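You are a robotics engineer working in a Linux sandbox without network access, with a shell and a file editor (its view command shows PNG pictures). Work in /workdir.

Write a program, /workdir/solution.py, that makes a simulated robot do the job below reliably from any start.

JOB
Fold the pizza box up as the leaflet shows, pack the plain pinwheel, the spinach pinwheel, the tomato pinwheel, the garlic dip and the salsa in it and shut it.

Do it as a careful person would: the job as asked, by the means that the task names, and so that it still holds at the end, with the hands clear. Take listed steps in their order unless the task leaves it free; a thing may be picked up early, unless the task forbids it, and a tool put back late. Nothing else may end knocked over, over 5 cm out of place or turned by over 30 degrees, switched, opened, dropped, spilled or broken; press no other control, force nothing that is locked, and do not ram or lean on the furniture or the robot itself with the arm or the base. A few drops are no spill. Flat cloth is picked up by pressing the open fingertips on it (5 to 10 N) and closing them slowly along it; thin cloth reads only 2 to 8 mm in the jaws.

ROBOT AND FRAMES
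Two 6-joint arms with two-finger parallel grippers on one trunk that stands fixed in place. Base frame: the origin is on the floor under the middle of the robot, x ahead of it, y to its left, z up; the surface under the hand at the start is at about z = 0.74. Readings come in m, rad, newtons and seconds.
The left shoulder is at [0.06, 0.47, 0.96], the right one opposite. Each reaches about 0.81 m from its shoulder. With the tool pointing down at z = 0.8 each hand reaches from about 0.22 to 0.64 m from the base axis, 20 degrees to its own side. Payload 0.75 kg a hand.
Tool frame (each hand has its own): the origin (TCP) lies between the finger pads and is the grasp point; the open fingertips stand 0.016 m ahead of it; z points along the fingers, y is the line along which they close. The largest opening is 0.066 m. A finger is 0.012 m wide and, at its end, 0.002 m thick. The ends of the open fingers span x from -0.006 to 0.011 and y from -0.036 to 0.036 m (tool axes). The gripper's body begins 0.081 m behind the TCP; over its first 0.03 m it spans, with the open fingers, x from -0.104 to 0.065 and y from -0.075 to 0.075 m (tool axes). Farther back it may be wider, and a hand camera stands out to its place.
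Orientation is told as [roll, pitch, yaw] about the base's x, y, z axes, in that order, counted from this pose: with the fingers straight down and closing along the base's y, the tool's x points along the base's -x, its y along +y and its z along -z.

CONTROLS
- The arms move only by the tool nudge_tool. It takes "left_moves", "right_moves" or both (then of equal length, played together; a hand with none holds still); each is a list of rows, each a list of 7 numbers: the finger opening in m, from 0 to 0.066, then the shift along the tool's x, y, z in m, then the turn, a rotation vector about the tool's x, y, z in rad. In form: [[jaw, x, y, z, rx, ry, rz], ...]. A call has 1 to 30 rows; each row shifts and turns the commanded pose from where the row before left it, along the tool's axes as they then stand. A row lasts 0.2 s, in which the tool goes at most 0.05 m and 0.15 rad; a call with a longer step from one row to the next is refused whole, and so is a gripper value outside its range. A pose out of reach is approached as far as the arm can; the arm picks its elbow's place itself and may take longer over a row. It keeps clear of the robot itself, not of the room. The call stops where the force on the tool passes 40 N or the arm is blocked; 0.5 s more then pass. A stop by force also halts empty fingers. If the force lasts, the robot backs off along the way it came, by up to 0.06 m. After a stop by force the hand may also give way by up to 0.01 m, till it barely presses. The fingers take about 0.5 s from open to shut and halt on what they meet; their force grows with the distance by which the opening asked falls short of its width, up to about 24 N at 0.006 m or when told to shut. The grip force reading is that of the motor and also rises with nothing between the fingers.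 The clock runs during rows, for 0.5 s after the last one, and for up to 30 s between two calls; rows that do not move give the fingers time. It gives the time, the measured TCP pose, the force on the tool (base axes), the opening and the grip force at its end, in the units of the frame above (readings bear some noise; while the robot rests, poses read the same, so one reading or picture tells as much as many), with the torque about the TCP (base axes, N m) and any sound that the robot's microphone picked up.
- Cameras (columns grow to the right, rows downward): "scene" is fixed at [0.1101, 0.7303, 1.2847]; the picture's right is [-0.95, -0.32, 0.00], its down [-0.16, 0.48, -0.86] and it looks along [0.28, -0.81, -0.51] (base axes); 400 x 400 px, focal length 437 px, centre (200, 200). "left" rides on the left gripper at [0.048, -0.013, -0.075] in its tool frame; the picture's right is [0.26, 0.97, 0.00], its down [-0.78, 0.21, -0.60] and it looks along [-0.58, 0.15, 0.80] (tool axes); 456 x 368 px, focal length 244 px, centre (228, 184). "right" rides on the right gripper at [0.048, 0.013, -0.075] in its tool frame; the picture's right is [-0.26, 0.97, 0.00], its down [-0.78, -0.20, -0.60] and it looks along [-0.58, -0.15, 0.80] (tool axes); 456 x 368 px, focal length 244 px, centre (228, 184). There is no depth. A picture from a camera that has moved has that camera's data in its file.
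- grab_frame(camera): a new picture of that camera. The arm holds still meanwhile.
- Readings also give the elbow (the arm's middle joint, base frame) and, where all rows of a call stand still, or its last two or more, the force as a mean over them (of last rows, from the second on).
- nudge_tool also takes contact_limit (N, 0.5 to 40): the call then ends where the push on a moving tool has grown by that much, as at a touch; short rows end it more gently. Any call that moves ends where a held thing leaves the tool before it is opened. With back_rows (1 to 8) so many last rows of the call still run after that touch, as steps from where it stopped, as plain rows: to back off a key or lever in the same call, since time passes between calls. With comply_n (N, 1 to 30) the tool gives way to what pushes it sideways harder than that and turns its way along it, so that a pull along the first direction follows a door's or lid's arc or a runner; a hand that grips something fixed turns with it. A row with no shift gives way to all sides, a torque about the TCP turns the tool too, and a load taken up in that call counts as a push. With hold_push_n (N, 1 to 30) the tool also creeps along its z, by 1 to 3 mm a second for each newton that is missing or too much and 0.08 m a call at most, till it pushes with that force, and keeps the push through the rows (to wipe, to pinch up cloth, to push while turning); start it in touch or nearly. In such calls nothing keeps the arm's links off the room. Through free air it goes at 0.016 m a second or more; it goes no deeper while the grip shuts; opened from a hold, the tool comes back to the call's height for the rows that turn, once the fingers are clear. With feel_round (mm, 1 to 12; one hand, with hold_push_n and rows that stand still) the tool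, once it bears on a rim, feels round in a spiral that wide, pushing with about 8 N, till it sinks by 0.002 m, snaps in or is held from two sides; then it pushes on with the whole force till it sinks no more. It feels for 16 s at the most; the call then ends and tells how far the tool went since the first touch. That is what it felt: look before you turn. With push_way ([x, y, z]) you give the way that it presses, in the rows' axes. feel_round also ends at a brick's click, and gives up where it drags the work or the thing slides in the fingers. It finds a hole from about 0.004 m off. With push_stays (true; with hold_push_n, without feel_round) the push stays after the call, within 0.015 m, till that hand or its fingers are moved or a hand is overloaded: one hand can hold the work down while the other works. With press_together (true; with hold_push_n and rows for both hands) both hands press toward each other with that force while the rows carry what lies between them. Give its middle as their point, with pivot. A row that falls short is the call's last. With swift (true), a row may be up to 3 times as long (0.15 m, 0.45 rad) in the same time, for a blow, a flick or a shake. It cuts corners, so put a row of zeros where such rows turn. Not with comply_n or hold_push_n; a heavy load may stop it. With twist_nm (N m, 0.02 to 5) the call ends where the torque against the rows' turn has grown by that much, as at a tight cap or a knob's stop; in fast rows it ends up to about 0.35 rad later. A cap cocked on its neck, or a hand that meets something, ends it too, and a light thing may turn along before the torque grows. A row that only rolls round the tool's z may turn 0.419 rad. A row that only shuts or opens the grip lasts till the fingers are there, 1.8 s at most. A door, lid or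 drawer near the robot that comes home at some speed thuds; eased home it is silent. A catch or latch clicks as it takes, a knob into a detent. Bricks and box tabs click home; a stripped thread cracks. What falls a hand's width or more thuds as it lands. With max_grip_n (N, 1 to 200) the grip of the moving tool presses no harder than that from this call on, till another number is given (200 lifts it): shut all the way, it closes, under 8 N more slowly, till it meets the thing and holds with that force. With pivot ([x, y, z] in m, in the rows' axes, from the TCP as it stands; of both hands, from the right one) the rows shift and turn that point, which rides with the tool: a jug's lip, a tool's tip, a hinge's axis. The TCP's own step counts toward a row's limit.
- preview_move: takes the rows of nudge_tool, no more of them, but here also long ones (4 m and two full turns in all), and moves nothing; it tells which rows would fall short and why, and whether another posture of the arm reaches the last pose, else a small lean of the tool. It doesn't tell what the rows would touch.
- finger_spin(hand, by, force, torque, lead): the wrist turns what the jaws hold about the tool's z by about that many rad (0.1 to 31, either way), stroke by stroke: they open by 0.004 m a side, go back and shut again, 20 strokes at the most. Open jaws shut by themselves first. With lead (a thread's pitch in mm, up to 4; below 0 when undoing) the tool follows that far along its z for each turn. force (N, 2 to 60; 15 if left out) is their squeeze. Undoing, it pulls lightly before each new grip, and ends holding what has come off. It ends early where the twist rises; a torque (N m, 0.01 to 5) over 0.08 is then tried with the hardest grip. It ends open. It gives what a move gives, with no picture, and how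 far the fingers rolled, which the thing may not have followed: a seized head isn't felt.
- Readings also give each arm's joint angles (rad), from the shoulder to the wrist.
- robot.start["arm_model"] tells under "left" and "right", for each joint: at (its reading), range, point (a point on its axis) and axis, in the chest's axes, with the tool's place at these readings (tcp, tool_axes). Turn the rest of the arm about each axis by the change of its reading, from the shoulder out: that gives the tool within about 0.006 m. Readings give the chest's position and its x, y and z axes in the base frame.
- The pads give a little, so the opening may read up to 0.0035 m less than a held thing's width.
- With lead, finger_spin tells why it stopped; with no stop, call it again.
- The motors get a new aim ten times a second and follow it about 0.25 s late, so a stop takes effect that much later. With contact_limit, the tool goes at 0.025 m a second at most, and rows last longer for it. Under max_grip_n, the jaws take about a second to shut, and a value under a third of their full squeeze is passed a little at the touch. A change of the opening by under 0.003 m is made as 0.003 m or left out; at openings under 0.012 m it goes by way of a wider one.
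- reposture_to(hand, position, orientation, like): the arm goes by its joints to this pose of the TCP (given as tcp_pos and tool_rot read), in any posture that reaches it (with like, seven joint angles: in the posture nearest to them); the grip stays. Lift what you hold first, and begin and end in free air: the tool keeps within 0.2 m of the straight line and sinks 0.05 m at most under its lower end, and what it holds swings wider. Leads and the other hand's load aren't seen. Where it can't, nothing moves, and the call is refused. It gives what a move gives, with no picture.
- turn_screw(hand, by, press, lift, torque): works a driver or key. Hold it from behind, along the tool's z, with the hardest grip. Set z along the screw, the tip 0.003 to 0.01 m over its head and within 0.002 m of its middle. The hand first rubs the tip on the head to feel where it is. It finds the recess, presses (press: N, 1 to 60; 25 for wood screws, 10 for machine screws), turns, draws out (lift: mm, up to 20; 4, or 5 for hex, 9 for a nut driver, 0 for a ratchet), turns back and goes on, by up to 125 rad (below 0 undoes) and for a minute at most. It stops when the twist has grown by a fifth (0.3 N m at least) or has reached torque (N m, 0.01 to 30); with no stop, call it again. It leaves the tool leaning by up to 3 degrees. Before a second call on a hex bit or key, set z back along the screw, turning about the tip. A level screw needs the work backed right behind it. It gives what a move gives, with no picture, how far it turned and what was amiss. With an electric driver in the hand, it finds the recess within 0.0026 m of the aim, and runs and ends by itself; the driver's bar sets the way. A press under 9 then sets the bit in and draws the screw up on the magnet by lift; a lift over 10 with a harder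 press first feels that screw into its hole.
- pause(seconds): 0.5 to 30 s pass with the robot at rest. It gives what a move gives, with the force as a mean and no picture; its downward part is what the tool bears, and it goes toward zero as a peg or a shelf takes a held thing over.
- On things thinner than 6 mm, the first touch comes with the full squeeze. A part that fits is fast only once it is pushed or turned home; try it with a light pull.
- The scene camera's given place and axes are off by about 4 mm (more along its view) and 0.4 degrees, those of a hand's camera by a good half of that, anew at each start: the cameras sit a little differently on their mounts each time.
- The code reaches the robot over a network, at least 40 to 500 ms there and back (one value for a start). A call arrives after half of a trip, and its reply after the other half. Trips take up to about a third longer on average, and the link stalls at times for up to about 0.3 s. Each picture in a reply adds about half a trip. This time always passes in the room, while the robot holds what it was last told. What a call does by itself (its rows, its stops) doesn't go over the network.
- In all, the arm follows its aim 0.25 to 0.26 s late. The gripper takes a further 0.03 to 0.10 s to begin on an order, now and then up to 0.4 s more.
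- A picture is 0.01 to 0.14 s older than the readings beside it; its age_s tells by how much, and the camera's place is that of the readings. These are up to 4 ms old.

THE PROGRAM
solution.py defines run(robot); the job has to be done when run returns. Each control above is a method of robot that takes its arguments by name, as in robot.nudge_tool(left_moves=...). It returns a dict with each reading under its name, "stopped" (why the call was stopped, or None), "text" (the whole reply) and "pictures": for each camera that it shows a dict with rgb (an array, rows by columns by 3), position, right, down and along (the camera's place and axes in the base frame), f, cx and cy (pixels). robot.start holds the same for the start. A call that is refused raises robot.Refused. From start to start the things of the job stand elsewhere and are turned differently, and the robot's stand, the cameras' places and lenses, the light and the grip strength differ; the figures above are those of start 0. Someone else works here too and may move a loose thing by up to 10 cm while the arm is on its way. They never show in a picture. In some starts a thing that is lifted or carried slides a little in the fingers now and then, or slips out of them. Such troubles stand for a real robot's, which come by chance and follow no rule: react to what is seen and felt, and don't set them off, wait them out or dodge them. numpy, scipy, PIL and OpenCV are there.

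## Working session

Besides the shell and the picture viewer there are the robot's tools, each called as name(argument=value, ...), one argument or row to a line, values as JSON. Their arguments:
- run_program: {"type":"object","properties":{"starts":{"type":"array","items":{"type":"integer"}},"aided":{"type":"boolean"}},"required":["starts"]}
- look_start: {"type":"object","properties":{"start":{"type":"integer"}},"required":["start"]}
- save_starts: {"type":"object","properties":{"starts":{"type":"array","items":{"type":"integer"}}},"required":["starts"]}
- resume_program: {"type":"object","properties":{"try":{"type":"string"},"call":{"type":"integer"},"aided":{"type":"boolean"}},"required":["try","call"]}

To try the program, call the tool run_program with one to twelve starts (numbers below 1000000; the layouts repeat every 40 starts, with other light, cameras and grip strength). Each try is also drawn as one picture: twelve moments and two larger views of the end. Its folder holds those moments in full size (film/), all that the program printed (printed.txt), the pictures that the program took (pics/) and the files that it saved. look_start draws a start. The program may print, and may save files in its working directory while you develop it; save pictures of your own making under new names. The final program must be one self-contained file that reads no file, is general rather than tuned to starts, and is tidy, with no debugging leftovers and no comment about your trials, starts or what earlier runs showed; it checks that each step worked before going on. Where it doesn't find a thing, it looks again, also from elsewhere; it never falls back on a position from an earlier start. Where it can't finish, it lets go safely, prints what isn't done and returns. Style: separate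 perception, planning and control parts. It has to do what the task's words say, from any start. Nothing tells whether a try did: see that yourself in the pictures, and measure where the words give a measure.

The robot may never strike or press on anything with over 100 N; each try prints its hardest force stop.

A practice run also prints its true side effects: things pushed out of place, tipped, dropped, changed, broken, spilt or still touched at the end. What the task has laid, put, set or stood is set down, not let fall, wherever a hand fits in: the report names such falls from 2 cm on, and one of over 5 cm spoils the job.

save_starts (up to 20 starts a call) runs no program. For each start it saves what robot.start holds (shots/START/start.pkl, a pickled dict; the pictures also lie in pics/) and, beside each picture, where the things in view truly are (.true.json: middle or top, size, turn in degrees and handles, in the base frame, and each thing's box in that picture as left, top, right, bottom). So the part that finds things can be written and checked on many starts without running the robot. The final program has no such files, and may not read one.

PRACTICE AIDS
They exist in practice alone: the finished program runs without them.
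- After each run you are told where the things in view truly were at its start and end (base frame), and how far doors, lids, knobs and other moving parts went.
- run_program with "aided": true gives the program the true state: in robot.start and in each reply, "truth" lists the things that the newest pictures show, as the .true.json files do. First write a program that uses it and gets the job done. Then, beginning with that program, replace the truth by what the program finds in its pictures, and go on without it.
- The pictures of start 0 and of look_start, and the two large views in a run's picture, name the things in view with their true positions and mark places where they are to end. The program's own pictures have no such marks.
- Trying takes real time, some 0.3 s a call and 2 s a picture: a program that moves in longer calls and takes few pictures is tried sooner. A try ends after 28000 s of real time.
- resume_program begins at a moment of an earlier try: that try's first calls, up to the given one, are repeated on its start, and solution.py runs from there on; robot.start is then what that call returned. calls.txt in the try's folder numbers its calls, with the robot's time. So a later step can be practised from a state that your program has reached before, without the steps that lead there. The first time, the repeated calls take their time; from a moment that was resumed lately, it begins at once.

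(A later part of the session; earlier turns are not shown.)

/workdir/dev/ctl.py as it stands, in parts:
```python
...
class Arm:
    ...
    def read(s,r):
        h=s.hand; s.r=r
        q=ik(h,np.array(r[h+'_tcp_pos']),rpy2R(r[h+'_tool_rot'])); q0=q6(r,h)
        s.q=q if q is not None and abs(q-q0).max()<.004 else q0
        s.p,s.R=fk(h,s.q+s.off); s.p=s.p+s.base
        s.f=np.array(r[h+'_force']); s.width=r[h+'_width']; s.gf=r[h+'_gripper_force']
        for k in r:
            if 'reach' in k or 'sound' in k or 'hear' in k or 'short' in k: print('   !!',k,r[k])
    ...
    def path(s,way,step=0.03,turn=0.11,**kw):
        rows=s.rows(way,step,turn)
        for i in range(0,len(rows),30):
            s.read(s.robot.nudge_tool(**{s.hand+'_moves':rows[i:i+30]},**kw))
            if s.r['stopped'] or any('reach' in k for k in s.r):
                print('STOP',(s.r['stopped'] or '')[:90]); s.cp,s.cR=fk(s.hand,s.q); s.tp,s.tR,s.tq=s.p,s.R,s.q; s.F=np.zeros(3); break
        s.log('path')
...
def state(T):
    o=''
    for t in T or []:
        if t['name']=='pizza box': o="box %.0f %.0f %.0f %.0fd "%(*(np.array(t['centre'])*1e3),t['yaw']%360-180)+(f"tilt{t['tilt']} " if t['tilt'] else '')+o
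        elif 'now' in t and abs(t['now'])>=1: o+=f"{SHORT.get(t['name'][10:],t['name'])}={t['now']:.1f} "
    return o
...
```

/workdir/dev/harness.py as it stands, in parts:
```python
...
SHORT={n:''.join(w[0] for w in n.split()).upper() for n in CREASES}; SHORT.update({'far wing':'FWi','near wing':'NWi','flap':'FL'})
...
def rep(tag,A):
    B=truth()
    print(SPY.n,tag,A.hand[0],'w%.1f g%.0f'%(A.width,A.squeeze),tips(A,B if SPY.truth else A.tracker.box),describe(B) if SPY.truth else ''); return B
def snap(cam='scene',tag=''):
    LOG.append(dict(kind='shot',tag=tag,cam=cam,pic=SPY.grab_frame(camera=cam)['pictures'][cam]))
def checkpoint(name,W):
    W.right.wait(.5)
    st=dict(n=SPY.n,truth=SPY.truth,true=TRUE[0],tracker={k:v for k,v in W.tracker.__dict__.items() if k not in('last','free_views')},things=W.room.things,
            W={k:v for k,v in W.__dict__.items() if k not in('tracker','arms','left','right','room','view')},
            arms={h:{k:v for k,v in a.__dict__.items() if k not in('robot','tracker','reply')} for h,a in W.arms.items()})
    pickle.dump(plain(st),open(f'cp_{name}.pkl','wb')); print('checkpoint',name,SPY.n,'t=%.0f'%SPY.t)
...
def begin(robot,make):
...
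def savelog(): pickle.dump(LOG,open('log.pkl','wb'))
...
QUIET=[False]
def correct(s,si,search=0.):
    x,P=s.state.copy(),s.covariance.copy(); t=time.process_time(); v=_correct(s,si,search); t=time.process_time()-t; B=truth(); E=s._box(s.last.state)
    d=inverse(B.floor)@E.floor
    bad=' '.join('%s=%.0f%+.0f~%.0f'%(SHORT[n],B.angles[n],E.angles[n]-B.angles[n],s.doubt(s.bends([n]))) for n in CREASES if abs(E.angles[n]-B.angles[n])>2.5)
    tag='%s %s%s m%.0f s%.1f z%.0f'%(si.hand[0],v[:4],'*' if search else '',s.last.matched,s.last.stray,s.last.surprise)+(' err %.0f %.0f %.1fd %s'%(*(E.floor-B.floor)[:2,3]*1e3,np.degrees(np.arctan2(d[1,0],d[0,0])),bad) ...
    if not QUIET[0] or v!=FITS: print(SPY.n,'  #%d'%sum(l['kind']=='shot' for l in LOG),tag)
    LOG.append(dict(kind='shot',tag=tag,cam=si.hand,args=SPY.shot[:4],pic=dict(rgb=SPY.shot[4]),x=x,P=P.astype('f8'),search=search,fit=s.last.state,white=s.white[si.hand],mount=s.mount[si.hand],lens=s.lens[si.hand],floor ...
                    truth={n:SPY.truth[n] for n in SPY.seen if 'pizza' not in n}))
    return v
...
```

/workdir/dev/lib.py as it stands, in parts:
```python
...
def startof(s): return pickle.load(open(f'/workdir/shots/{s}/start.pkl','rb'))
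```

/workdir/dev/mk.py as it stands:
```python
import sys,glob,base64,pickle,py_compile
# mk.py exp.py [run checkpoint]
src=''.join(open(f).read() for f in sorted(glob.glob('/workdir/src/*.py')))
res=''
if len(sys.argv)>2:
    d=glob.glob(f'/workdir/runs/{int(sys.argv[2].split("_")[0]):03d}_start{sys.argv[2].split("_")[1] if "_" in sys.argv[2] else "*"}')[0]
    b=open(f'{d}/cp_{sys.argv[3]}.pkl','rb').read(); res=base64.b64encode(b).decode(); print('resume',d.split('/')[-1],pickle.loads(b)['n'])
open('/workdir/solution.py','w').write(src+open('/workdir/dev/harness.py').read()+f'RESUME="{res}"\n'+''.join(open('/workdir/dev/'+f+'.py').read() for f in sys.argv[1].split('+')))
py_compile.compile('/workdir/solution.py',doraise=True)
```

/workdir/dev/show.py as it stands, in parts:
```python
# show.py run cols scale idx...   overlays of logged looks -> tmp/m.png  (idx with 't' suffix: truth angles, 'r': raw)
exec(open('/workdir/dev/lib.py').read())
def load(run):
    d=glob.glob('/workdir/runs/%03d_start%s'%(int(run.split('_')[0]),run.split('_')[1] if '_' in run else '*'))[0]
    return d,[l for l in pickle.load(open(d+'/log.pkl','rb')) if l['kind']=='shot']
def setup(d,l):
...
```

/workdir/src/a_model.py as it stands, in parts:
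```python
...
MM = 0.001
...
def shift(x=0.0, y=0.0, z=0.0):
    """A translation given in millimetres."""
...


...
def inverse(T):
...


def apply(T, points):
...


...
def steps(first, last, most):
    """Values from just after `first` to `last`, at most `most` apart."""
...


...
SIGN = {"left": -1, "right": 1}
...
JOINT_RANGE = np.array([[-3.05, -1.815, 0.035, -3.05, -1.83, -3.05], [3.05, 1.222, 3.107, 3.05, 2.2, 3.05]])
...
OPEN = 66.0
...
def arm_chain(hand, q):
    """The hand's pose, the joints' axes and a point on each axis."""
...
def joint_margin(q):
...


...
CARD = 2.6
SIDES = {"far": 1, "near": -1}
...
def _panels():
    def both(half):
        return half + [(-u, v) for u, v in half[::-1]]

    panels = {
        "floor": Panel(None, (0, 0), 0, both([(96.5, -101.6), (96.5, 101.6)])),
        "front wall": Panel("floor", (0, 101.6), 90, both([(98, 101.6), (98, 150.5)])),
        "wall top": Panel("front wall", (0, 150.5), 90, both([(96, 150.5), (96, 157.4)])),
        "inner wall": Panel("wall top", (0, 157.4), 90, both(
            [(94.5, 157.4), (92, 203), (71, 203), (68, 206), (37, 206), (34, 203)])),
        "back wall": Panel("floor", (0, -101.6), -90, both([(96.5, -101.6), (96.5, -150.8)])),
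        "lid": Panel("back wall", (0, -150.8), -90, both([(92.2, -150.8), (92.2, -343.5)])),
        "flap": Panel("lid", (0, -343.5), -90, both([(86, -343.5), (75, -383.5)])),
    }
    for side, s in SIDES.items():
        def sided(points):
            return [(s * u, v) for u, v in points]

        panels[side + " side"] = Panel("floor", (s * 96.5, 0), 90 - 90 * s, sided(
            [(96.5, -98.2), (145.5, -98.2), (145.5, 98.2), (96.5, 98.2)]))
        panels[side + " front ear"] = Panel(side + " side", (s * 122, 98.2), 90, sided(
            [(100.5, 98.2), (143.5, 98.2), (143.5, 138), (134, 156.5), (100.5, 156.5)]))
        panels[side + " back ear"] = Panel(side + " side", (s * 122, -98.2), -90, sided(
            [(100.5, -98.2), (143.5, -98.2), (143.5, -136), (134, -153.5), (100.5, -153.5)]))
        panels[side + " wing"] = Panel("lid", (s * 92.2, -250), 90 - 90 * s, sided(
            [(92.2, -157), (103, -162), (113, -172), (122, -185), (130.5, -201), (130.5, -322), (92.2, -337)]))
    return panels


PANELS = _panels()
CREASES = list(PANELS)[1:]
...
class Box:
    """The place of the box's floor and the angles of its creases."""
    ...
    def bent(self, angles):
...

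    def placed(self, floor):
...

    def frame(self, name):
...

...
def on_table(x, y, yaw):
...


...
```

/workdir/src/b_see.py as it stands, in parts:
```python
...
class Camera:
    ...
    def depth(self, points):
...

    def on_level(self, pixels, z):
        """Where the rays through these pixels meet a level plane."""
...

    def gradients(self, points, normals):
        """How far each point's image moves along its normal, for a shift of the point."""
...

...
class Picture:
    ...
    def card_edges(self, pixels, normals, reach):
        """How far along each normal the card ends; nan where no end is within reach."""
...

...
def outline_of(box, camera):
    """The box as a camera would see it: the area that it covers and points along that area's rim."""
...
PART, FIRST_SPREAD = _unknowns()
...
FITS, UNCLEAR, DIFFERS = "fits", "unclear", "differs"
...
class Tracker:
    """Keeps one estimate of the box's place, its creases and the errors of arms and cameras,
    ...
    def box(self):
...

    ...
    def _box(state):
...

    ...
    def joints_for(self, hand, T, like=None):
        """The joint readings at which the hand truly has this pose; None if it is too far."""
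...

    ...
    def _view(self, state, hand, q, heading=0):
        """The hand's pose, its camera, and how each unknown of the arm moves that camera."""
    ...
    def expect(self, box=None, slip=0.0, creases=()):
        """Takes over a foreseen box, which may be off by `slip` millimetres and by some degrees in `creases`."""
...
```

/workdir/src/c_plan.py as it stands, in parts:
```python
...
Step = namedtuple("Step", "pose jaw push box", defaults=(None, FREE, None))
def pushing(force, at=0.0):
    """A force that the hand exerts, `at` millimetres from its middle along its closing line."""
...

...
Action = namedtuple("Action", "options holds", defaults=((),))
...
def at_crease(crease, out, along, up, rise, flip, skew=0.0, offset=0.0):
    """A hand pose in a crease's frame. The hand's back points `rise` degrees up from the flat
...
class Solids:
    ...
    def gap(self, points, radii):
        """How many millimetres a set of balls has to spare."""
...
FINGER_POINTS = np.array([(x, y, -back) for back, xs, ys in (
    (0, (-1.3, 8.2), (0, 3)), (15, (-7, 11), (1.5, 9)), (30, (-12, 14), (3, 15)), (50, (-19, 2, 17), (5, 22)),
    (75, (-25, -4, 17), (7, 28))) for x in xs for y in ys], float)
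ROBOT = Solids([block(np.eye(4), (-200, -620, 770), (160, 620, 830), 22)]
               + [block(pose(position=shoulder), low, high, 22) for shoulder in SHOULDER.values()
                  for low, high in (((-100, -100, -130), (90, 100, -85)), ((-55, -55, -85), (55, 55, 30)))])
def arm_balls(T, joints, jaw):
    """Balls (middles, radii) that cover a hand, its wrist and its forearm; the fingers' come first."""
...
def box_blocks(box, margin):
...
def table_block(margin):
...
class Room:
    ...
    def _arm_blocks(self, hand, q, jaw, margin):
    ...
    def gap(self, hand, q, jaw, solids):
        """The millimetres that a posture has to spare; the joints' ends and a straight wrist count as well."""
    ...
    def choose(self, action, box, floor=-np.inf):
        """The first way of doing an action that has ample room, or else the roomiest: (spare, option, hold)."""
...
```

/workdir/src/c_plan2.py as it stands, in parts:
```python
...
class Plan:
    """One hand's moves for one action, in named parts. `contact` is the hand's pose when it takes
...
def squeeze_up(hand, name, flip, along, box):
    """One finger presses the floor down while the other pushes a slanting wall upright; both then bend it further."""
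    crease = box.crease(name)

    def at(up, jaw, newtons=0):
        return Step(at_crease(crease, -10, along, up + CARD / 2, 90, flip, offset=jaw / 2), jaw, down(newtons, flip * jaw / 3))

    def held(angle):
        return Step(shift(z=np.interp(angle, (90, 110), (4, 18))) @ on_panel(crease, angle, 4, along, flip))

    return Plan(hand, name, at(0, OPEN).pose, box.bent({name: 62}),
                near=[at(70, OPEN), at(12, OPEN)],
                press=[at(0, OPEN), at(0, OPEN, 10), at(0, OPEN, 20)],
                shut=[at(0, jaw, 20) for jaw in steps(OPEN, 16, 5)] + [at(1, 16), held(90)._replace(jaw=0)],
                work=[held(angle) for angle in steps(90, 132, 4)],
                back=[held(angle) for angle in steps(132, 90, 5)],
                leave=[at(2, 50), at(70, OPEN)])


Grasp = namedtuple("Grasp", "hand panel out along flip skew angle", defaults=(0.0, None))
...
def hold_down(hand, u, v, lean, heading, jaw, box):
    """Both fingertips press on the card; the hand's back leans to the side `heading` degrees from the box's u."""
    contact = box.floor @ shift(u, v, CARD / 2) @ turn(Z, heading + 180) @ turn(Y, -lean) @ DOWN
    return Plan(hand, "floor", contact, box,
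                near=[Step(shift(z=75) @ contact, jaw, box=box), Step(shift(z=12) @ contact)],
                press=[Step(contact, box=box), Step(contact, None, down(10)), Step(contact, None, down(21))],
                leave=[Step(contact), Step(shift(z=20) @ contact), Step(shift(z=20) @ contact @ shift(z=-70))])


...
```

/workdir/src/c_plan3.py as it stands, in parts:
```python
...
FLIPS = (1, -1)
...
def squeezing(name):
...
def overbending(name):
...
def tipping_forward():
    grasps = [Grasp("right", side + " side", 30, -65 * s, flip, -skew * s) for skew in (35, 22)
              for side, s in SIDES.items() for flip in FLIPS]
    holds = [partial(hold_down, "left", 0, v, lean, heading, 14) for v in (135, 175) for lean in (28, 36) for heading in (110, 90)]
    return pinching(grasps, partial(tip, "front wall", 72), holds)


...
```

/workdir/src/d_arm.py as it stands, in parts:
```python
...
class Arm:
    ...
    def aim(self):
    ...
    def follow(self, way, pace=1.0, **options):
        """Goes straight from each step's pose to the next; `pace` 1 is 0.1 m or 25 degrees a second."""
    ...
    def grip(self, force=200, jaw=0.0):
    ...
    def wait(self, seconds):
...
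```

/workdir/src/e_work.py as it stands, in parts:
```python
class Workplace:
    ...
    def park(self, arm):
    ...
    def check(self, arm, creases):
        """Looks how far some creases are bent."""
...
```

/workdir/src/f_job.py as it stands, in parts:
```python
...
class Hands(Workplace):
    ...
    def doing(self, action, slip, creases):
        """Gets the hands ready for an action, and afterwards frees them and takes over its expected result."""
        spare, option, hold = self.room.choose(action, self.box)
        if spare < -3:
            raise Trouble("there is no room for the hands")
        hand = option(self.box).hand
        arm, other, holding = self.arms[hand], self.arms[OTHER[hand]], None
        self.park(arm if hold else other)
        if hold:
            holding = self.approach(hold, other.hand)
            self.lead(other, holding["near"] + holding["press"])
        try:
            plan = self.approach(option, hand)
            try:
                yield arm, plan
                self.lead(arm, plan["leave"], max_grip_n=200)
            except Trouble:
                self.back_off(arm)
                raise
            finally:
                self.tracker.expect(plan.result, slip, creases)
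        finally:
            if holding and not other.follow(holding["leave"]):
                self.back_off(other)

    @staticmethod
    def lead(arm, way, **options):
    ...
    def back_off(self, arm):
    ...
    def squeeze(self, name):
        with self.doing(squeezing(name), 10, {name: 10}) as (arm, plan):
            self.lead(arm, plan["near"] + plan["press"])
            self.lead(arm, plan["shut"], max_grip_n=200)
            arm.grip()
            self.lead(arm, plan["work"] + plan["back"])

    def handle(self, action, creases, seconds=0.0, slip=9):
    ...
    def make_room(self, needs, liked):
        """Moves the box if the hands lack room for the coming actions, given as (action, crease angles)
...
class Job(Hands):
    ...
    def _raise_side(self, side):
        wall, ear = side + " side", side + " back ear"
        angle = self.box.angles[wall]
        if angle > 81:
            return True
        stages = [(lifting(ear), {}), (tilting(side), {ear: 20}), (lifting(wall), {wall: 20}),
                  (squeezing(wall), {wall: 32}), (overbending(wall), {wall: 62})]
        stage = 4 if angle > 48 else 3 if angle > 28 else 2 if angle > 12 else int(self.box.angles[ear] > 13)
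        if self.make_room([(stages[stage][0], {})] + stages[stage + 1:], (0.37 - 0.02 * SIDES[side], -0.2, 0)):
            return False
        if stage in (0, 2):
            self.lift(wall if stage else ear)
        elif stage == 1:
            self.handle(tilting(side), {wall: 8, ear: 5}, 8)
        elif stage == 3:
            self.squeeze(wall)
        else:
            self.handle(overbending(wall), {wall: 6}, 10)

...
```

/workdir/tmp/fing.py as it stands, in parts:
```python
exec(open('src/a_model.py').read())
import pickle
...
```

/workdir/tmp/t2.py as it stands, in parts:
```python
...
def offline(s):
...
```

View /workdir/tmp/m.png

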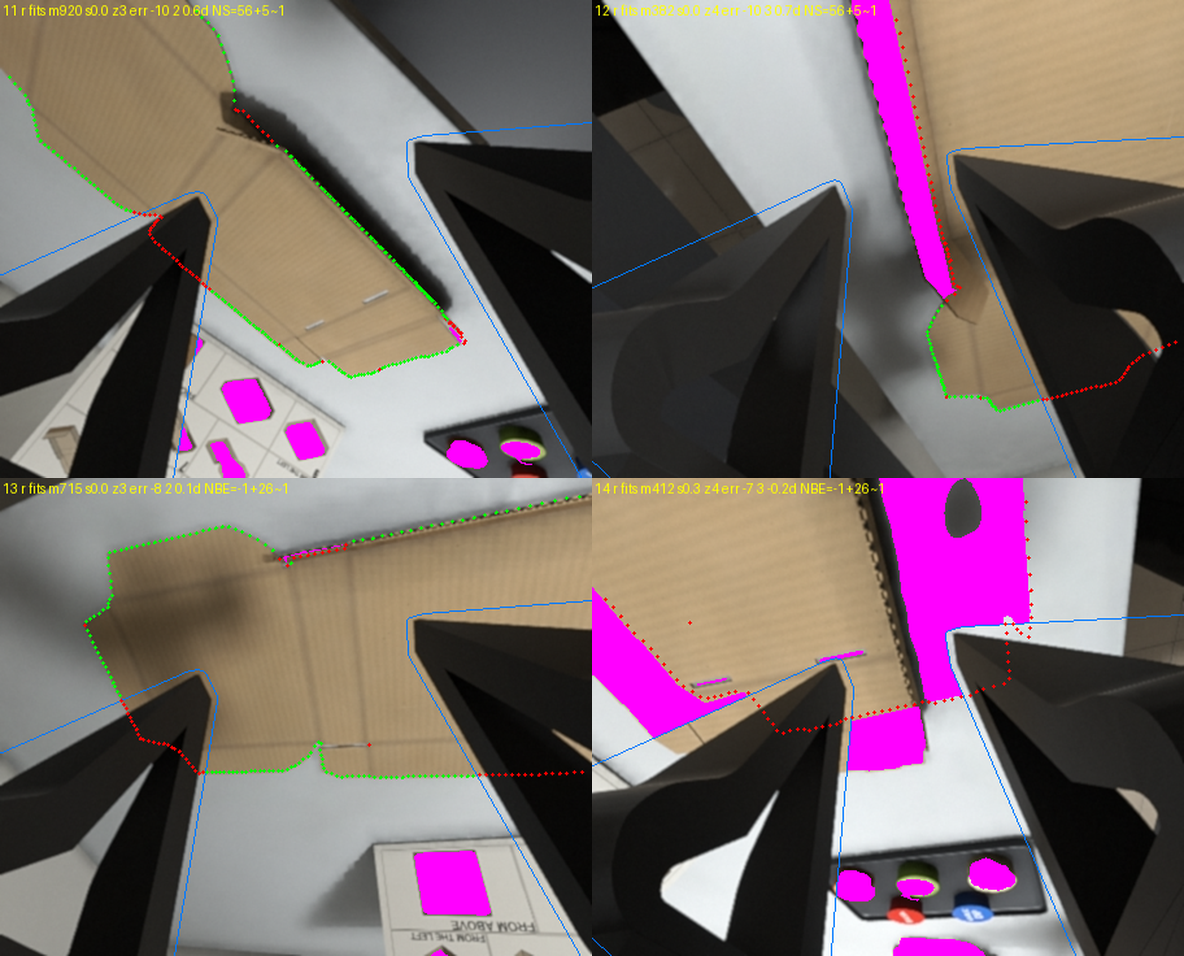

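```bash
cd /workdir && sed -i "s/fit=s.last.state,/fit=s.last.state.copy(),/" dev/harness.py && cat > dev/bias.py <<'EOF'
__name__='x'
exec(open('/workdir/dev/show.py').read())
runs=sys.argv[1].split(','); looks=[]
for r in runs:
    d,L=load(r); looks+=[(d,l) for l in L if 'x' in l]
tr=None
for rnd in range(2):
  for k,(d,l) in enumerate(looks):
    t2,si=setup(d,l)
    if tr is None: tr=Tracker(startof(int(d.split('start')[-1]))); 
    if k==0 and rnd==0: tr.state[PART['wobble'].stop:]=0
    n=PART['creases'].stop
    tr.covariance[:n]=0; tr.covariance[:,:n]=0
    tr.expect(Box(l['floor'],l['angles']),0.6,{c:0.4 for c in CREASES})
    x,P=tr.state.copy(),tr.covariance.copy()
    if 'ear' in l['tag'] or 'BE=' in l['tag']: tr.expect(None,0,{'near back ear':5})
    v=tr.correct(si)
    if rnd==1:
        cam=tr._view(tr.last.state,si.hand,si.q,si.heading)[1]; B=tr._box(tr.last.state); o=outline_of(B,cam)
        g=si.picture.card_edges(o.pixels,o.normals,6); mm=g/np.linalg.norm(cam.gradients(o.points,o.normals),axis=1)*1e3
        names=list(PANELS); res=' '.join('%s%s:%.1f'%(SHORT.get(names[p],'f'),'@%.0f'%B.angles[names[p]] if p and B.angles[names[p]]>8 else '',np.nanmedian(mm[o.panels==p])) for p in np.unique(o.panels) if np.isfinite(mm[o.panels==p]).sum()>4 and (abs(np.nanmedian(mm[o.panels==p]))>.6 or p and B.angles[names[p]]>8))
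        if tr.last.matched>120 and (k>=int(sys.argv[2])): print(k,si.hand[0],v[:3],'z%.0f'%tr.last.surprise,(B.floor-l['floor'])[:2,3]*1e3,res)
        tr.state,tr.covariance=x,P
for h in SIGN: print(h,*[(np.degrees if k in('joints','flex','play') else lambda v:np.r_[v[:3]*1e3,np.degrees(v[3:])])(tr.state[PART[h,k]]) for k in('joints','flex','play','base','mount')])
EOF
python3 dev/bias.py 42,44 24
```

```text
24 r fit z3 [-0.1  0.4] NFE:0.6
25 r fit z3 [-0.  -0.2] 
26 r fit z4 [-0.1 -0.2] 
27 r fit z1 [-0.1  0.2] FBE:0.7
28 r fit z0 [0.  0.1] 
29 r fit z4 [ 0.6 -0.2] NWi:1.3
30 r fit z2 [ 0.6 -0.3] NWi:3.2
31 r fit z1 [ 0.2 -0.1] NBE@14:0.6 NWi:1.4
32 r fit z3 [-0.   0.1] NBE@14:0.6 NWi:2.1
33 r fit z3 [-0.1 -0. ] BW:-1.1 NS:-0.7 NBE@25:0.0
34 r fit z6 [-0.8  0.3] FS:-0.8 NBE@27:0.1
35 r fit z2 [0.1 0.2] NS@22:-0.3 NBE@25:0.5
36 r fit z1 [0.1 0. ] NS@22:-0.0 NBE@28:-0.2 NWi:1.4
37 r fit z4 [-0.4  0.4] NS@32:0.0 NBE@28:0.0
38 r fit z1 [0.2 0. ] NS@32:-0.2 NBE@29:-0.1 NWi:0.7
39 r fit z6 [-0.6  0.3] BW:-1.6 FWi:1.5 NS@56:0.2
40 r fit z0 [-0.2  0.1] NS@56:-0.1
41 r fit z6 [-0.9  0. ] FWi:1.1 NS@83:0.3 NWi:0.8
42 r fit z0 [ 0.1 -0. ] NS@84:-0.1
left [ 0.5  0.5 -0.4 -1.4  2.   3.5] [ 0.   0.  -0.  -0.   0.4 -0. ] [-0.  0. -0.  0. -0.  0.] [ 6.1 -3.   2.   0.1 -0.2 -0. ] [-1.  -0.   1.3  0.   0.   0.1]
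right [ 0.8  0.3 -0.  -2.4  0.2 -1.7] [ 0.   0.   0.   0.2  0.1 -0. ] [ 0.   0.  -0.  -0.1  0.   0.2] [ 2.5  0.4  0.9  0.1 -0.1  0. ] [-4.3 -0.2  3.   0.   0.2  0.2]
```

```bash
cd /workdir && cat > dev/outl.py <<'EOF'
__name__='x'
exec(open('/workdir/dev/show.py').read())
acc={}
for runs in (['42','44'],['41']):
  looks=[]
  for r in runs:
    d,L=load(r); looks+=[(d,l) for l in L if 'x' in l]
  tr=Tracker(startof(int(d.split('start')[-1])))
  for rnd in range(2):
   for k,(d,l) in enumerate(looks):
    t2,si=setup(d,l); n=PART['creases'].stop
    tr.covariance[:n]=0; tr.covariance[:,:n]=0
    tr.expect(Box(l['floor'],l['angles']),0.6,{c:0.4 for c in CREASES}); x,P=tr.state.copy(),tr.covariance.copy()
    v=tr.correct(si)
    if rnd==1 and v==FITS:
        cam=tr._view(tr.last.state,si.hand,si.q,si.heading)[1]; B=tr._box(tr.last.state); o=outline_of(B,cam)
        g=si.picture.card_edges(o.pixels,o.normals,9); names=list(PANELS)
        for p,pt,px,nr,gg in zip(o.panels,o.points,o.pixels,o.normals,g):
            F=B.frame(names[p])
            if np.isnan(gg) or F[2,2]<.99: continue
            a=apply(PANELS[names[p]].flat@inverse(F),pt)*1e3; b=apply(PANELS[names[p]].flat@inverse(F),cam.on_level(px+nr*gg,pt[2]))*1e3
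            if cam.depth(pt)<.3: acc.setdefault((round(abs(a[0])),round(a[1])),[]).append([(b[0]-a[0])*np.sign(a[0]),b[1]-a[1]])
        tr.state,tr.covariance=x,P
print(' '.join('(%d,%d):%.1f,%.1f'%(*k,*np.median(v,0)) for k,v in sorted(acc.items(),key=lambda kv:-kv[0][1]) if len(v)>5 and np.linalg.norm(np.median(v,0))>.55))
EOF
python3 dev/outl.py
```

```text
(35,205):0.5,-0.4 (36,205):0.5,-0.4 (96,154):-1.7,0.1 (100,-98):-0.9,-2.4 (100,-107):-0.6,-0.1 (101,-107):-0.8,-0.2 (100,-114):-0.6,-0.0 (101,-114):-0.7,-0.1 (100,-120):-0.7,0.0 (101,-126):-0.7,-0.1 (100,-126):-0.6,-0.0 (100,-138):-0.7,-0.1 (101,-138):-0.9,-0.1 (101,-144):-0.9,-0.1 (101,-150):-0.8,-0.1 (93,-151):-0.0,-1.9 (117,-153):-0.7,-3.2 (111,-153):-0.0,-2.6 (104,-153):-0.3,-2.7 (131,-153):-0.5,-2.8 (124,-153):-0.5,-2.9 (131,-154):-0.2,-2.5 (124,-154):-0.1,-2.6 (117,-154):-0.1,-2.3 (111,-154):-0.2,-2.8 (104,-154):-0.0,-2.1 (105,-165):0.8,0.6 (110,-170):1.1,0.9 (115,-175):0.5,0.3 (130,-204):0.7,0.0 (130,-210):0.9,0.0 (130,-216):0.8,0.0 (130,-222):1.0,0.1 (130,-228):0.8,0.1 (130,-234):0.7,0.1 (131,-234):0.9,-0.0 (130,-240):0.8,0.0 (130,-246):0.7,0.1 (130,-252):0.6,0.0
```

```bash
cd /workdir && python3 - <<'EOF'
s=open('src/a_model.py').read()
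s=s.replace("[(100.5, 98.2), (143.5, 98.2), (143.5, 138), (134, 156.5), (100.5, 156.5)]","[(100, 98.2), (143.5, 98.2), (143.5, 138), (134, 156.4), (100, 156.4)]")
s=s.replace("[(100.5, -98.2), (143.5, -98.2), (143.5, -136), (134, -153.5), (100.5, -153.5)]","[(100, -98.2), (143.5, -98.2), (143.5, -138), (134, -156.4), (100, -156.4)]")
s=s.replace("[(92.2, -157), (103, -162), (113, -172), (122, -185), (130.5, -201), (130.5, -322), (92.2, -337)]","[(92.2, -157), (103.5, -161.5), (114, -171.5), (122.3, -185), (131.1, -201), (131.1, -322), (92.2, -337)]")
open('src/a_model.py','w').write(s)
s=open('src/f_job.py').read()
s=s.replace("self.handle(overbending(wall), {wall: 6}, 10)","self.handle(overbending(wall), {wall: 6, ear: 14}, 10)").replace("with self.doing(squeezing(name), 10, {name: 10})","with self.doing(squeezing(name), 8, {name: 10, name.replace(\"side\", \"back ear\"): 6})")
s=s.replace("self.box.angles[ear] > 13)","self.box.angles[ear] > 12)")
open('src/f_job.py','w').write(s)
s=open('src/c_plan2.py').read()
s=s.replace("box.bent({name: 62}),","box.bent({name: 58}),")
open('src/c_plan2.py','w').write(s)
EOF
python3 dev/mk.py h3 42 s
```

```text
resume 042_start4 45
```

resume_program(
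  try="042_start4",
  call=45,
  aided=true,
)

```text
start 4: the program ran to its end; ended at 516 s after 156 calls; force stops 0; side effects: none; picture: runs/045_start4/film.png
truly, at the start (base frame, m): pizza box middle [0.362, -0.012, 0.741], turned -179.0 degrees; plain pinwheel middle [0.312, 0.239, 0.754], turned 93.0 degrees; pizza box inside top [0.362, -0.014, 0.743], turned -179.0 degrees; spinach pinwheel middle [0.397, 0.243, 0.754], turned 163.0 degrees; tomato pinwheel middle [0.482, 0.247, 0.754], turned -127.0 degrees; garlic dip middle [0.348, 0.323, 0.754], turned -87.0 degrees; salsa middle [0.438, 0.327, 0.754], turned -87.0 degrees; pizza box front wall middle [0.36, 0.114, 0.741], turned to -0.0 degrees (shut 90.0, open 0.0); pizza box right side middle [0.241, -0.015, 0.741], turned to 0.0 degrees (shut 90.0, open 0.0); pizza box wall top middle [0.36, 0.142, 0.741], turned to -0.0 degrees (shut 90.0, open 0.0); pizza box left side middle [0.484, -0.01, 0.741], turned to 0.0 degrees (shut 90.0, open 0.0); pizza box back wall middle [0.365, -0.139, 0.741], turned to -0.0 degrees (shut 90.0, open 0.0); pizza box inner wall middle [0.359, 0.169, 0.741], turned to 0.0 degrees (shut 90.0, open 0.0); pizza box left front ear middle [0.481, 0.117, 0.741], turned to -0.0 degrees (shut 90.0, open 0.0); pizza box left back ear middle [0.485, -0.136, 0.741], turned to 0.0 degrees (shut 90.0, open 0.0); small orange t-shirt middle [0.422, 0.568, 0.772], its own corners (two of the hem, then the upper outer ends) [[0.501, 0.573, 0.741], [0.429, 0.565, 0.741], [0.373, 0.667, 0.741], [0.477, 0.491, 0.741]], the middle of its top edge [0.338, 0.591, 0.745], 20% lying open
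truly, at the end (base frame, m): pizza box middle [0.345, -0.194, 0.742], turned 178.0 degrees; plain pinwheel middle [0.312, 0.239, 0.754], turned 93.0 degrees; pizza box inside top [0.345, -0.196, 0.743], turned 178.0 degrees; spinach pinwheel middle [0.397, 0.243, 0.754], turned 163.0 degrees; tomato pinwheel middle [0.482, 0.247, 0.754], turned -127.0 degrees; garlic dip middle [0.348, 0.323, 0.754], turned -87.0 degrees; salsa middle [0.438, 0.327, 0.754], turned -87.0 degrees; pizza box left front ear middle [0.419, -0.096, 0.77], turned to 84.8 degrees (shut 90.0, open 0.0); pizza box left side middle [0.445, -0.198, 0.766], turned to 82.2 degrees (shut 90.0, open 0.0); pizza box right front ear middle [0.278, -0.09, 0.769], turned to 82.7 degrees (shut 90.0, open 0.0); pizza box right side middle [0.246, -0.191, 0.766], turned to 83.4 degrees (shut 90.0, open 0.0); pizza box front wall middle [0.349, -0.068, 0.742], turned to 0.8 degrees (shut 90.0, open 0.0); pizza box wall top middle [0.35, -0.04, 0.742], turned to 0.4 degrees (shut 90.0, open 0.0); pizza box inner wall middle [0.351, -0.013, 0.743], turned to 0.7 degrees (shut 90.0, open 0.0); pizza box left back ear middle [0.442, -0.323, 0.766], turned to -2.6 degrees (shut 90.0, open 0.0); pizza box back wall middle [0.341, -0.321, 0.742], turned to -0.0 degrees (shut 90.0, open 0.0)
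truly, parts that move: pizza box front wall turns from 90 (shut) to 0 (open) degrees: -0 at the start, -0 to 1.1 on the way, 0.8 at the end; pizza box right side turns from 90 (shut) to 0 (open) degrees: 0 at the start, -0.7 to 140.9 on the way, 83.4 at the end; pizza box wall top turns from 90 (shut) to 0 (open) degrees: -0 at the start, -0 to 0.4 on the way, 0.4 at the end; pizza box left side turns from 90 (shut) to 0 (open) degrees: 0 at the start, -0.1 to 142.3 on the way, 82.2 at the end; pizza box back wall turns from 90 (shut) to 0 (open) degrees: -0 at the start, -1.2 to 0.3 on the way, -0 at the end; pizza box inner wall turns from 90 (shut) to 0 (open) degrees: 0 at the start, 0 to 0.8 on the way, 0.7 at the end; pizza box left front ear turns from 90 (shut) to 0 (open) degrees: -0 at the start, -13.2 to 147 on the way, 84.8 at the end; pizza box left back ear turns from 90 (shut) to 0 (open) degrees: 0 at the start, -15.3 to 45.8 on the way, -2.6 at the end
e_up[far side, 1, 0]  spare 14 t=383
155   #22 r fits m435 s0.0 z1 err -4 3 0.5d 
156    . r w65.9 g1 (148 6 3.6) (83 5 3.0) [343 -178 -0.4d] FS=32 FBE=24 FWi=1 NS=83 NFE=-1 NBE=-2
157    . r w7.1 g4 (100 6 10.2) (93 6 10.3) [340 -179 0.0d z2 r-0 p-1] FS=77 FBE=24 FWi=1 NS=83 NFE=-1 NBE=-2
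159    . r w2.0 g30 (93 6 11.5) [344 -182 0.5d] FW=1 FS=90 FBE=24 FWi=1 NS=83 NFE=-1 NBE=-2
160    . r w65.5 g0 (148 7 72.8) (83 7 72.8) [344 -182 0.7d] FS=56 FBE=24 FWi=1 NS=83 NFE=-1 NBE=-2
162   #23 r fits m489 s0.0 z1 err -3 2 0.5d 
162 == handling[(far side, 27, 0, 1, 0, 84), bend]  spare 14 t=402
164   #24 r fits m310 s0.0 z3 err -4 2 0.4d 
165    . r w13.4 g0 (118 2 25.4) (105 2 26.8) [328 -183 1.8d] FS=56 FBE=24 FWi=1 NS=83 NFE=-1 NBE=-2 NWi=2
167    . r w2.9 g33 (70 2 23.3) [345 -181 -1.1d z2 r-0 p-1] BW=-1 L=1 FS=138 FFE=-3 FWi=1 NS=82 NFE=-1 NBE=-2 NWi=2
169    . r w1.8 g34 (95 3 33.5) [349 -183 1.1d] FW=1 L=1 FS=86 FFE=-1 FBE=-3 FWi=1 NS=82 NFE=-1 NBE=-2 NWi=2
170    . r w27.9 g0 (110 2 80.6) (82 2 83.0) [349 -183 1.1d] FW=1 L=1 FS=84 FFE=-1 FBE=-3 FWi=1 NS=82 NFE=-1 NBE=-2 NWi=2
172   #25 r fits m433 s0.0 z3 err -3 1 0.5d 
checkpoint a 173 t=437
173 == handling[(far front ear, 36, -4, -1, -102, None), bend]  spare 14 t=437
175   #26 r fits m1054 s0.1 z6 err -4 3 0.4d 
176    . r w13.9 g0 (90 137 31.5) (104 137 29.5) [349 -183 1.1d] FW=1 FS=84 FFE=-1 FBE=-3 FWi=1 NS=82 NFE=-1 NBE=-2 NWi=1
179    . r w1.8 g33 (77 70 33.9) [355 -187 3.9d] FS=82 FFE=147 FBE=-3 FWi=1 NS=82 NFE=-1 NBE=-2 NWi=1
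181    . r w1.8 g33 (60 102 36.2) [355 -186 3.8d] FS=82 FFE=87 FBE=-3 FWi=1 NS=82 NFE=-1 NBE=-2 NWi=1
182    . r w27.9 g0 (77 87 86.7) (79 115 86.5) [355 -186 3.8d] FS=82 FFE=85 FBE=-3 FWi=1 NS=82 NFE=-1 NBE=-2 NWi=1
184   #27 r fits m466 s0.0 z3 err -4 3 0.4d 
184 == handling[(near front ear, 36, 4, -1, 90, None), bend]  spare 9 t=470
186   #28 r fits m324 s1.0 z3 err -4 3 0.2d 
187    . r w13.9 g0 (-96 137 31.2) (-110 137 29.6) [355 -186 3.8d] FS=82 FFE=85 FBE=-3 FWi=1 NS=82 NFE=-1 NBE=-2 NWi=1
190    . r w2.0 g33 (-82 69 33.8) [345 -194 -1.9d] FS=82 FFE=85 FBE=-3 FWi=1 NS=84 NFE=144 NBE=-2 NWi=1
192    . r w1.8 g34 (-68 103 34.9) [345 -194 -1.7d] FS=82 FFE=85 FBE=-3 FWi=1 NS=83 NFE=84 NBE=-2 NWi=1
193    . r w27.9 g0 (-73 88 88.8) (-76 116 88.7) [345 -194 -1.8d] FS=82 FFE=85 FBE=-3 FWi=1 NS=83 NFE=83 NBE=-2 NWi=1
196   #29 r fits m307 s0.0 z8 err -6 5 -0.1d 
198   #30 r fits m260 s1.3 z0 err -6 5 -0.2d 
200   #31 r fits m211 s0.0 z0 err -6 5 -0.2d 
checkpoint b 201 t=516
```

```bash
cd /workdir; grep -v '    \. ' runs/045_start4/printed.txt | cut -c1-110 | head -52
```

```text
45 == drag[0, -90, 0, -90]  spare 14 t=97
49   #0 r fits m737 s0.0 z2 err -5 2 0.2d 
54   #1 r fits m515 s0.6 z11 err -4 -4 0.9d 
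54 == edge_lift[near back ear, 1, 0]  spare 14 t=124
56   #2 r fits m683 s0.5 z11 err -3 0 0.3d 
65   #3 r fits m439 s0.1 z1 err -4 4 0.5d 
65 == handling[(near back ear, 38, -4, 1, -3, 47), bend]  spare 13 t=149
67   #4 r fits m570 s0.0 z5 err -4 3 0.3d 
75   #5 r fits m583 s0.0 z3 err -5 1 0.1d NS=17+3~1
75 == edge_lift[near side, 1, 0]  spare 14 t=176
77   #6 r fits m508 s0.0 z1 err -5 1 0.1d NS=17+3~1
85   #7 r fits m751 s0.0 z3 err -6 2 0.2d 
85 == squeeze_up[near side, 1, 0]  spare 14 t=201
87   #8 r fits m498 s0.0 z2 err -5 2 0.1d 
94   #9 r fits m566 s0.0 z4 err -5 2 0.3d 
94 == handling[(near side, 27, 55, 1, 0, 84), bend]  spare 14 t=227
96   #10 r fits m366 s0.0 z3 err -6 2 0.2d 
105   #11 r fits m525 s0.0 z3 err -5 3 0.3d 
105 == handling[(near side, 27, -55, 1, 0, 84), slide]  spare 7 t=267
108   #12 r fits m437 s0.7 z3 err -6 3 0.1d 
114   #13 r fits m416 s0.0 z0 err -4 3 0.4d 
114 == edge_lift[far back ear, 1, 0]  spare 14 t=288
116   #14 r fits m657 s0.0 z2 err -5 3 0.6d 
   STOP 121 stopped in row 3 (right hand): the held thing left the tool; the commanded pose is now the measure
125   #15 r fits m673 s0.0 z7 err -5 2 0.5d 
125 == handling[(far back ear, 38, 4, 1, 12, 47), bend]  spare 14 t=308
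127   #16 r fits m434 s0.0 z2 err -5 2 0.6d 
135   #17 r fits m688 s0.1 z1 err -4 3 0.5d 
135 == edge_lift[far side, 1, 0]  spare 14 t=336
137   #18 r fits m451 s0.0 z0 err -4 3 0.4d 
144   #19 r fits m679 s0.0 z2 err -5 3 0.5d 
144 == edge_lift[far side, 1, 0]  spare 14 t=360
146   #20 r fits m461 s0.0 z4 err -4 2 0.4d 
153   #21 r fits m560 s1.1 z6 err -4 3 0.5d 
153 == squeeze_up[far side, 1, 0]  spare 14 t=383
155   #22 r fits m435 s0.0 z1 err -4 3 0.5d 
162   #23 r fits m489 s0.0 z1 err -3 2 0.5d 
162 == handling[(far side, 27, 0, 1, 0, 84), bend]  spare 14 t=402
164   #24 r fits m310 s0.0 z3 err -4 2 0.4d 
172   #25 r fits m433 s0.0 z3 err -3 1 0.5d 
checkpoint a 173 t=437
173 == handling[(far front ear, 36, -4, -1, -102, None), bend]  spare 14 t=437
175   #26 r fits m1054 s0.1 z6 err -4 3 0.4d 
184   #27 r fits m466 s0.0 z3 err -4 3 0.4d 
184 == handling[(near front ear, 36, 4, -1, 90, None), bend]  spare 9 t=470
186   #28 r fits m324 s1.0 z3 err -4 3 0.2d 
196   #29 r fits m307 s0.0 z8 err -6 5 -0.1d 
198   #30 r fits m260 s1.3 z0 err -6 5 -0.2d 
200   #31 r fits m211 s0.0 z0 err -6 5 -0.2d 
checkpoint b 201 t=516
```

```bash
cd /workdir; sed -n '95,106p' runs/045_start4/calls.txt | cut -c1-140; python3 - <<'EOF'
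import pickle,os,glob
L=pickle.load(open('/workdir/runs/045_start4/log.pkl','rb'))
print(sum(l.get('cpu',0) for l in L), sum(l.get('rows',0) for l in L)*.2)
fs=sorted(glob.glob('/workdir/runs/045_start4/**/*',recursive=True),key=os.path.getmtime); t0=os.path.getmtime(fs[0])
print([(os.path.basename(f),round(os.path.getmtime(f)-t0)) for f in fs[::9]])
EOF
nproc; uptime
```

```text
95 234.3 s nudge_tool
96 234.6 s grab_frame
97 237.4 s nudge_tool
98 238.6 s nudge_tool
99 242.1 s nudge_tool
100 252.9 s pause
101 256.1 s nudge_tool
102 257.9 s nudge_tool
103 264.9 s nudge_tool
104 266.7 s nudge_tool
105 266.9 s grab_frame
106 274.5 s nudge_tool
2.3910750600000026 245.20000000000002
[('calls.txt', 0), ('11_516s.png', 0), ('188_right.png', 0), ('137_right.png', 0), ('168_right.json', 0), ('112_right.png', 0), ('087_right.json', 0), ('120_right.json', 0), ('120_right.png', 0), ('cp_b.pkl', 1798817002)]
2
 15:25:01 up  6:04,  0 users,  load average: 0.02, 0.03, 0.03
```

```bash
cd /workdir && cat >> src/c_plan2.py <<'EOF'


def roll_over(along, flip, skew, box):
    """One finger pushes the front wall up and the inner wall over and down, while the other one
    comes to lie outside the front wall, so that both can squeeze the tabs into their slots."""
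    crease, start = box.crease("front wall"), box.angles["front wall"]
    curl = (box.angles["wall top"] + box.angles["inner wall"]) / 2

    def at(wall, curled, out=30.0, away=0.0, newtons=0.0):
        inner = inverse(crease) @ box.bent({"front wall": wall, "wall top": curled, "inner wall": curled}).frame("inner wall")
        heading = wall + 2 * curled
        x, _, z = apply(inner, np.array([out, 0, -CARD / 2 - away - np.interp(heading, (90, 180), (3, 0))]) * MM) / MM
        rise = np.interp(heading, (60, 140, 180, 210, 240, 260), (48, 55, 63, 75, 85, 90))
        behind = np.interp(curled, (15, 45, 60), (14, 6, CARD / 2)) + 49 * np.cos(np.radians(wall))
        jaw = np.clip((behind - x) / np.sin(np.radians(rise)), 4, OPEN)
        lean = skew * np.interp(heading, (60, 200), (0.3, 1))
        return Step(at_crease(crease, x, along, z, rise, flip, lean, offset=jaw / 2), jaw,
                    pushing(crease[:3, :3] @ inner[:3, 2] * newtons))

    bow = max(20, curl)
    work = [at(wall, curl + (bow - curl) * (wall - start) / (90 - start), newtons=2) for wall in steps(start, 90, 6)]
    work += [at(90, curled, newtons=np.interp(curled, (45, 60), (2.5, 0))) for curled in steps(bow, 90, 3)]
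    return Plan("left", "inner wall", at(start, curl).pose, box.bent({"front wall": 90, "wall top": 90, "inner wall": 90}),
                near=[at(start, curl, 80, 16), at(start, curl, 45, 16), at(start, curl, 30, 8)], work=work,
                leave=[Step(work[-1].pose, 30), Step(work[-1].pose @ shift(z=-75))])
EOF
cat >> src/c_plan3.py <<'EOF'


def rolling_over():
    return Action([partial(roll_over, along, flip, skew) for skew in (15, 27) for along in (15, 40) for flip in FLIPS],
                  [partial(hold_down, "right", u, -35, lean, -90, OPEN) for u in (0, 30) for lean in (24, 34)])
EOF
cat > dev/h4.py <<'EOF'
def run(robot):
    W=begin(robot,Job)
    try:
        QUIET[0]=False
        needs=[(tipping_forward(),{}),(rolling_over(),{'front wall':40})]
        print([W.room.choose(a,W.box.bent(g))[0] for a,g in needs])
        if W.make_room(needs,(.35,-.17,0)): W.check(W.right,['far side'])
        with W.doing(tipping_forward(),8,{'front wall':8,'wall top':2,'inner wall':2}) as (A,plan):
            W.lead(A,plan['near']); A.grip(); W.lead(A,plan['work']); snap(); A.wait(10)
            n=len(plan['back'])//2; W.lead(A,plan['back'][:n]); W.lead(W.left,[Step(W.left.aim),Step(W.left.aim@shift(z=-90))]); W.lead(A,plan['back'][n:])
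        W.check(W.right,['front wall'])
        checkpoint('c',W)
        with W.doing(rolling_over(),4,{'front wall':3,'wall top':3,'inner wall':3}) as (A,plan):
            W.lead(A,plan['near']); w=plan['work']
            for k in range(0,len(w),5): W.lead(A,w[k:k+5]); k==10 and snap()
            A.grip(); rep('grip',A); snap()
        W.park(W.left); W.check(W.right,['front wall']); snap()
        checkpoint('d',W)
    finally: savelog()
EOF
python3 - <<'EOF'
s=open('/workdir/src/c_plan2.py').read()
s=s.replace('''leave=[Step(contact), Step(shift(z=20) @ contact), Step(shift(z=20) @ contact @ shift(z=-70))])''','''leave=[Step(contact), Step(contact @ shift(z=-90))])''')
open('/workdir/src/c_plan2.py','w').write(s)
s=open('/workdir/src/f_job.py').read()
s=s.replace('''            if holding and not other.follow(holding["leave"]):
                self.back_off(other)
''','''            if holding and other.push.any():
                other.follow(holding["leave"])
''')
open('/workdir/src/f_job.py','w').write(s)
EOF
cat > tmp/t4.py <<'EOF'
__name__='x'
exec(open('/workdir/tmp/t2.py').read())
tr,room=offline(4); B=tr.box.bent({'far side':83,'near side':83,'far front ear':84,'near front ear':84})
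for x in (.33,.35,.37):
  for y in (-.22,-.19,-.16,-.13):
    P=on_table(x,y,0); t=time.time()
    print(x,y,[round(room.choose(a,B.bent(g).placed(P))[0]) for a,g in [(tipping_forward(),{}),(rolling_over(),{'front wall':40})]],end=' | ')
  print()
EOF
python3 tmp/t4.py; python3 dev/mk.py h4 45 b
```

```text
0.33 -0.22 [-17, -1000] | 0.33 -0.19 [-14, 10] | 0.33 -0.16 [-14, 7] | 0.33 -0.13 [-457, 7] | 
0.35 -0.22 [-12, -1000] | 0.35 -0.19 [-12, 3] | 0.35 -0.16 [-13, 14] | 0.35 -0.13 [-15, 7] | 
0.37 -0.22 [5, -1000] | 0.37 -0.19 [5, 1] | 0.37 -0.16 [5, 14] | 0.37 -0.13 [5, 13] | 
resume 045_start4 201
```

```bash
cd /workdir && cat >> dev/lib.py <<'EOF'
def why(room,action,box,top=6):
    out=[]
    for hold in (action.holds or [None])[:2]:
      H=hold and hold(box)
      for o in ([hold] if hold else [])+list(action.options):
        plan=o(box); q=None; m={}
        def put(k,v,tag):
            if v<m.get(k,(99,))[0]: m[k]=(v,tag)
        for pn,part in plan.parts.items():
            for k,step in enumerate(part):
                tag='%s%d'%(pn[0],k); q=room.tracker.joints_for(plan.hand,step.pose,q)
                if q is None: put('FAR',-999,tag); break
                T,_,J=arm_chain(plan.hand,q); P,R=arm_balls(T,J,plan.jaw); n=2*len(FINGER_POINTS)
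                put('reach',(0.602-np.linalg.norm(J[4]-J[0]))/MM,tag); put('robot',ROBOT.gap(P,R),tag)
                j=np.minimum(q-JOINT_RANGE[0],JOINT_RANGE[1]-q).argmin(); put('q%d'%j,(joint_margin(q)-.04)*200,tag); put('straight',(q[4]-.22)*200,tag)
                for name,th in room.things.items():
                    if th: put(name,Solids(th).gap(P,R),tag)
                if H and o is not hold and room.tracker.joints_for(H.hand,H.contact) is not None: put('other',Solids(room._arm_blocks(H.hand,room.tracker.joints_for(H.hand,H.contact),H.jaw,25)).gap(P,R),tag)
                g=Solids([table_block(2)]).gap(P[n:],R[n:]); g<0 and put('table',g,tag)
                if step.box: g=Solids(box_blocks(step.box,2)).gap(P[n:],R[n:]); g<0 and put('box',g,tag)
            if q is None: break
        args=[tuple(a)[1:] if isinstance(a,Grasp) else a for a in o.args if not isinstance(a,(partial,np.ndarray))]
        out.append((min([v for v,_ in m.values()]+[99])+(1e4 if o is hold else 0),('HOLD ' if o is hold else '')+str(args)+' '+' '.join('%s=%.0f@%s'%(k,*v) for k,v in m.items() if v[0]<14)))
      for _,l in sorted(out,key=lambda t:-t[0])[:top]: print('   ',l)
      break
EOF
cat > tmp/t4.py <<'EOF'
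__name__='x'
exec(open('/workdir/tmp/t2.py').read())
tr,room=offline(4); B=tr.box.bent({'far side':83,'near side':83,'far front ear':84,'near front ear':84}).placed(on_table(.35,-.16,0))
why(room,tipping_forward(),B,9)
EOF
python3 tmp/t4.py
```

```text
    HOLD ['left', 0, 135, 28, 110, 14] 
    [('near side', 30, 65, 1, 35, None)] robot=-15@n2 straight=12@w1 other=-13@w17
    [('near side', 30, 65, 1, 22, None)] robot=-12@n3 straight=-5@n3 other=-24@w17 q4=-13@w17
    [('near side', 30, 65, -1, 22, None)] robot=-12@n3 straight=-5@n3 other=-24@w17 q4=-13@w17
    [('near side', 30, 65, -1, 35, None)] robot=-15@n2 straight=12@w1 q5=13@n3 other=-25@w17
    [('far side', 30, -65, 1, -35, None)] reach=-1@w13 box=-32@w13 FAR=-999@w14
    [('far side', 30, -65, -1, -35, None)] reach=-1@w13 box=-32@w13 FAR=-999@w14
    [('far side', 30, -65, 1, -22, None)] reach=3@w11 FAR=-999@w12
    [('far side', 30, -65, -1, -22, None)] reach=3@w11 FAR=-999@w12
```

```bash
cd /workdir && python3 - <<'EOF'
s=open('src/c_plan3.py').read()
s=s.replace('''    grasps = [Grasp("right", side + " side", 30, -65 * s, flip, -skew * s) for skew in (35, 22)
              for side, s in SIDES.items() for flip in FLIPS]
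''','''    grasps = [Grasp("right", side + " side", 30, -along * SIDES[side], flip, -skew * SIDES[side])
              for side in ("near", "far") for skew in (35, 45) for along in (65, 35) for flip in FLIPS]
''').replace('partial(tip, "front wall", 72)','partial(tip, "front wall", 62)').replace("for v in (135, 175) for lean in (28, 36) for heading in (110, 90)]","for lean in (30, 37) for heading in (100, 120) for v in (135,)]")
open('src/c_plan3.py','w').write(s)
EOF
cat > tmp/t4.py <<'EOF'
__name__='x'
exec(open('/workdir/tmp/t2.py').read())
tr,room=offline(4); B=tr.box.bent({'far side':83,'near side':83,'far front ear':84,'near front ear':84})
for x in (.35,.37,.39):
  for y in (-.22,-.19,-.16,-.13):
    P=on_table(x,y,0); t=time.time()
    print(x,y,[round(room.choose(a,B.bent(g).placed(P))[0]) for a,g in [(tipping_forward(),{}),(rolling_over(),{'front wall':30})]],end=' | ')
  print()
why(room,tipping_forward(),B.placed(on_table(.375,-.16,0)),4)
EOF
python3 tmp/t4.py; sed -i 's/(.35,-.17,0)/(.38,-.16,0)/; s/:40}/:30}/' dev/h4.py; python3 dev/mk.py h4 45 b
```

```text
0.35 -0.22 [-13, -1000] | 0.35 -0.19 [-15, 4] | 0.35 -0.16 [-15, 13] | 0.35 -0.13 [-15, 6] | 
0.37 -0.22 [5, -1000] | 0.37 -0.19 [5, 2] | 0.37 -0.16 [5, 14] | 0.37 -0.13 [5, 14] | 
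0.39 -0.22 [14, -1000] | 0.39 -0.19 [14, -4] | 0.39 -0.16 [14, 14] | 0.39 -0.13 [14, 14] | 
    HOLD ['left', 0, 135, 30, 100, 14] 
    [('near side', 30, 65, 1, 45, None)] robot=10@n2
    [('near side', 30, 35, 1, 45, None)] robot=10@n2
    [('near side', 30, 65, 1, 35, None)] robot=10@n3
resume 045_start4 201
```

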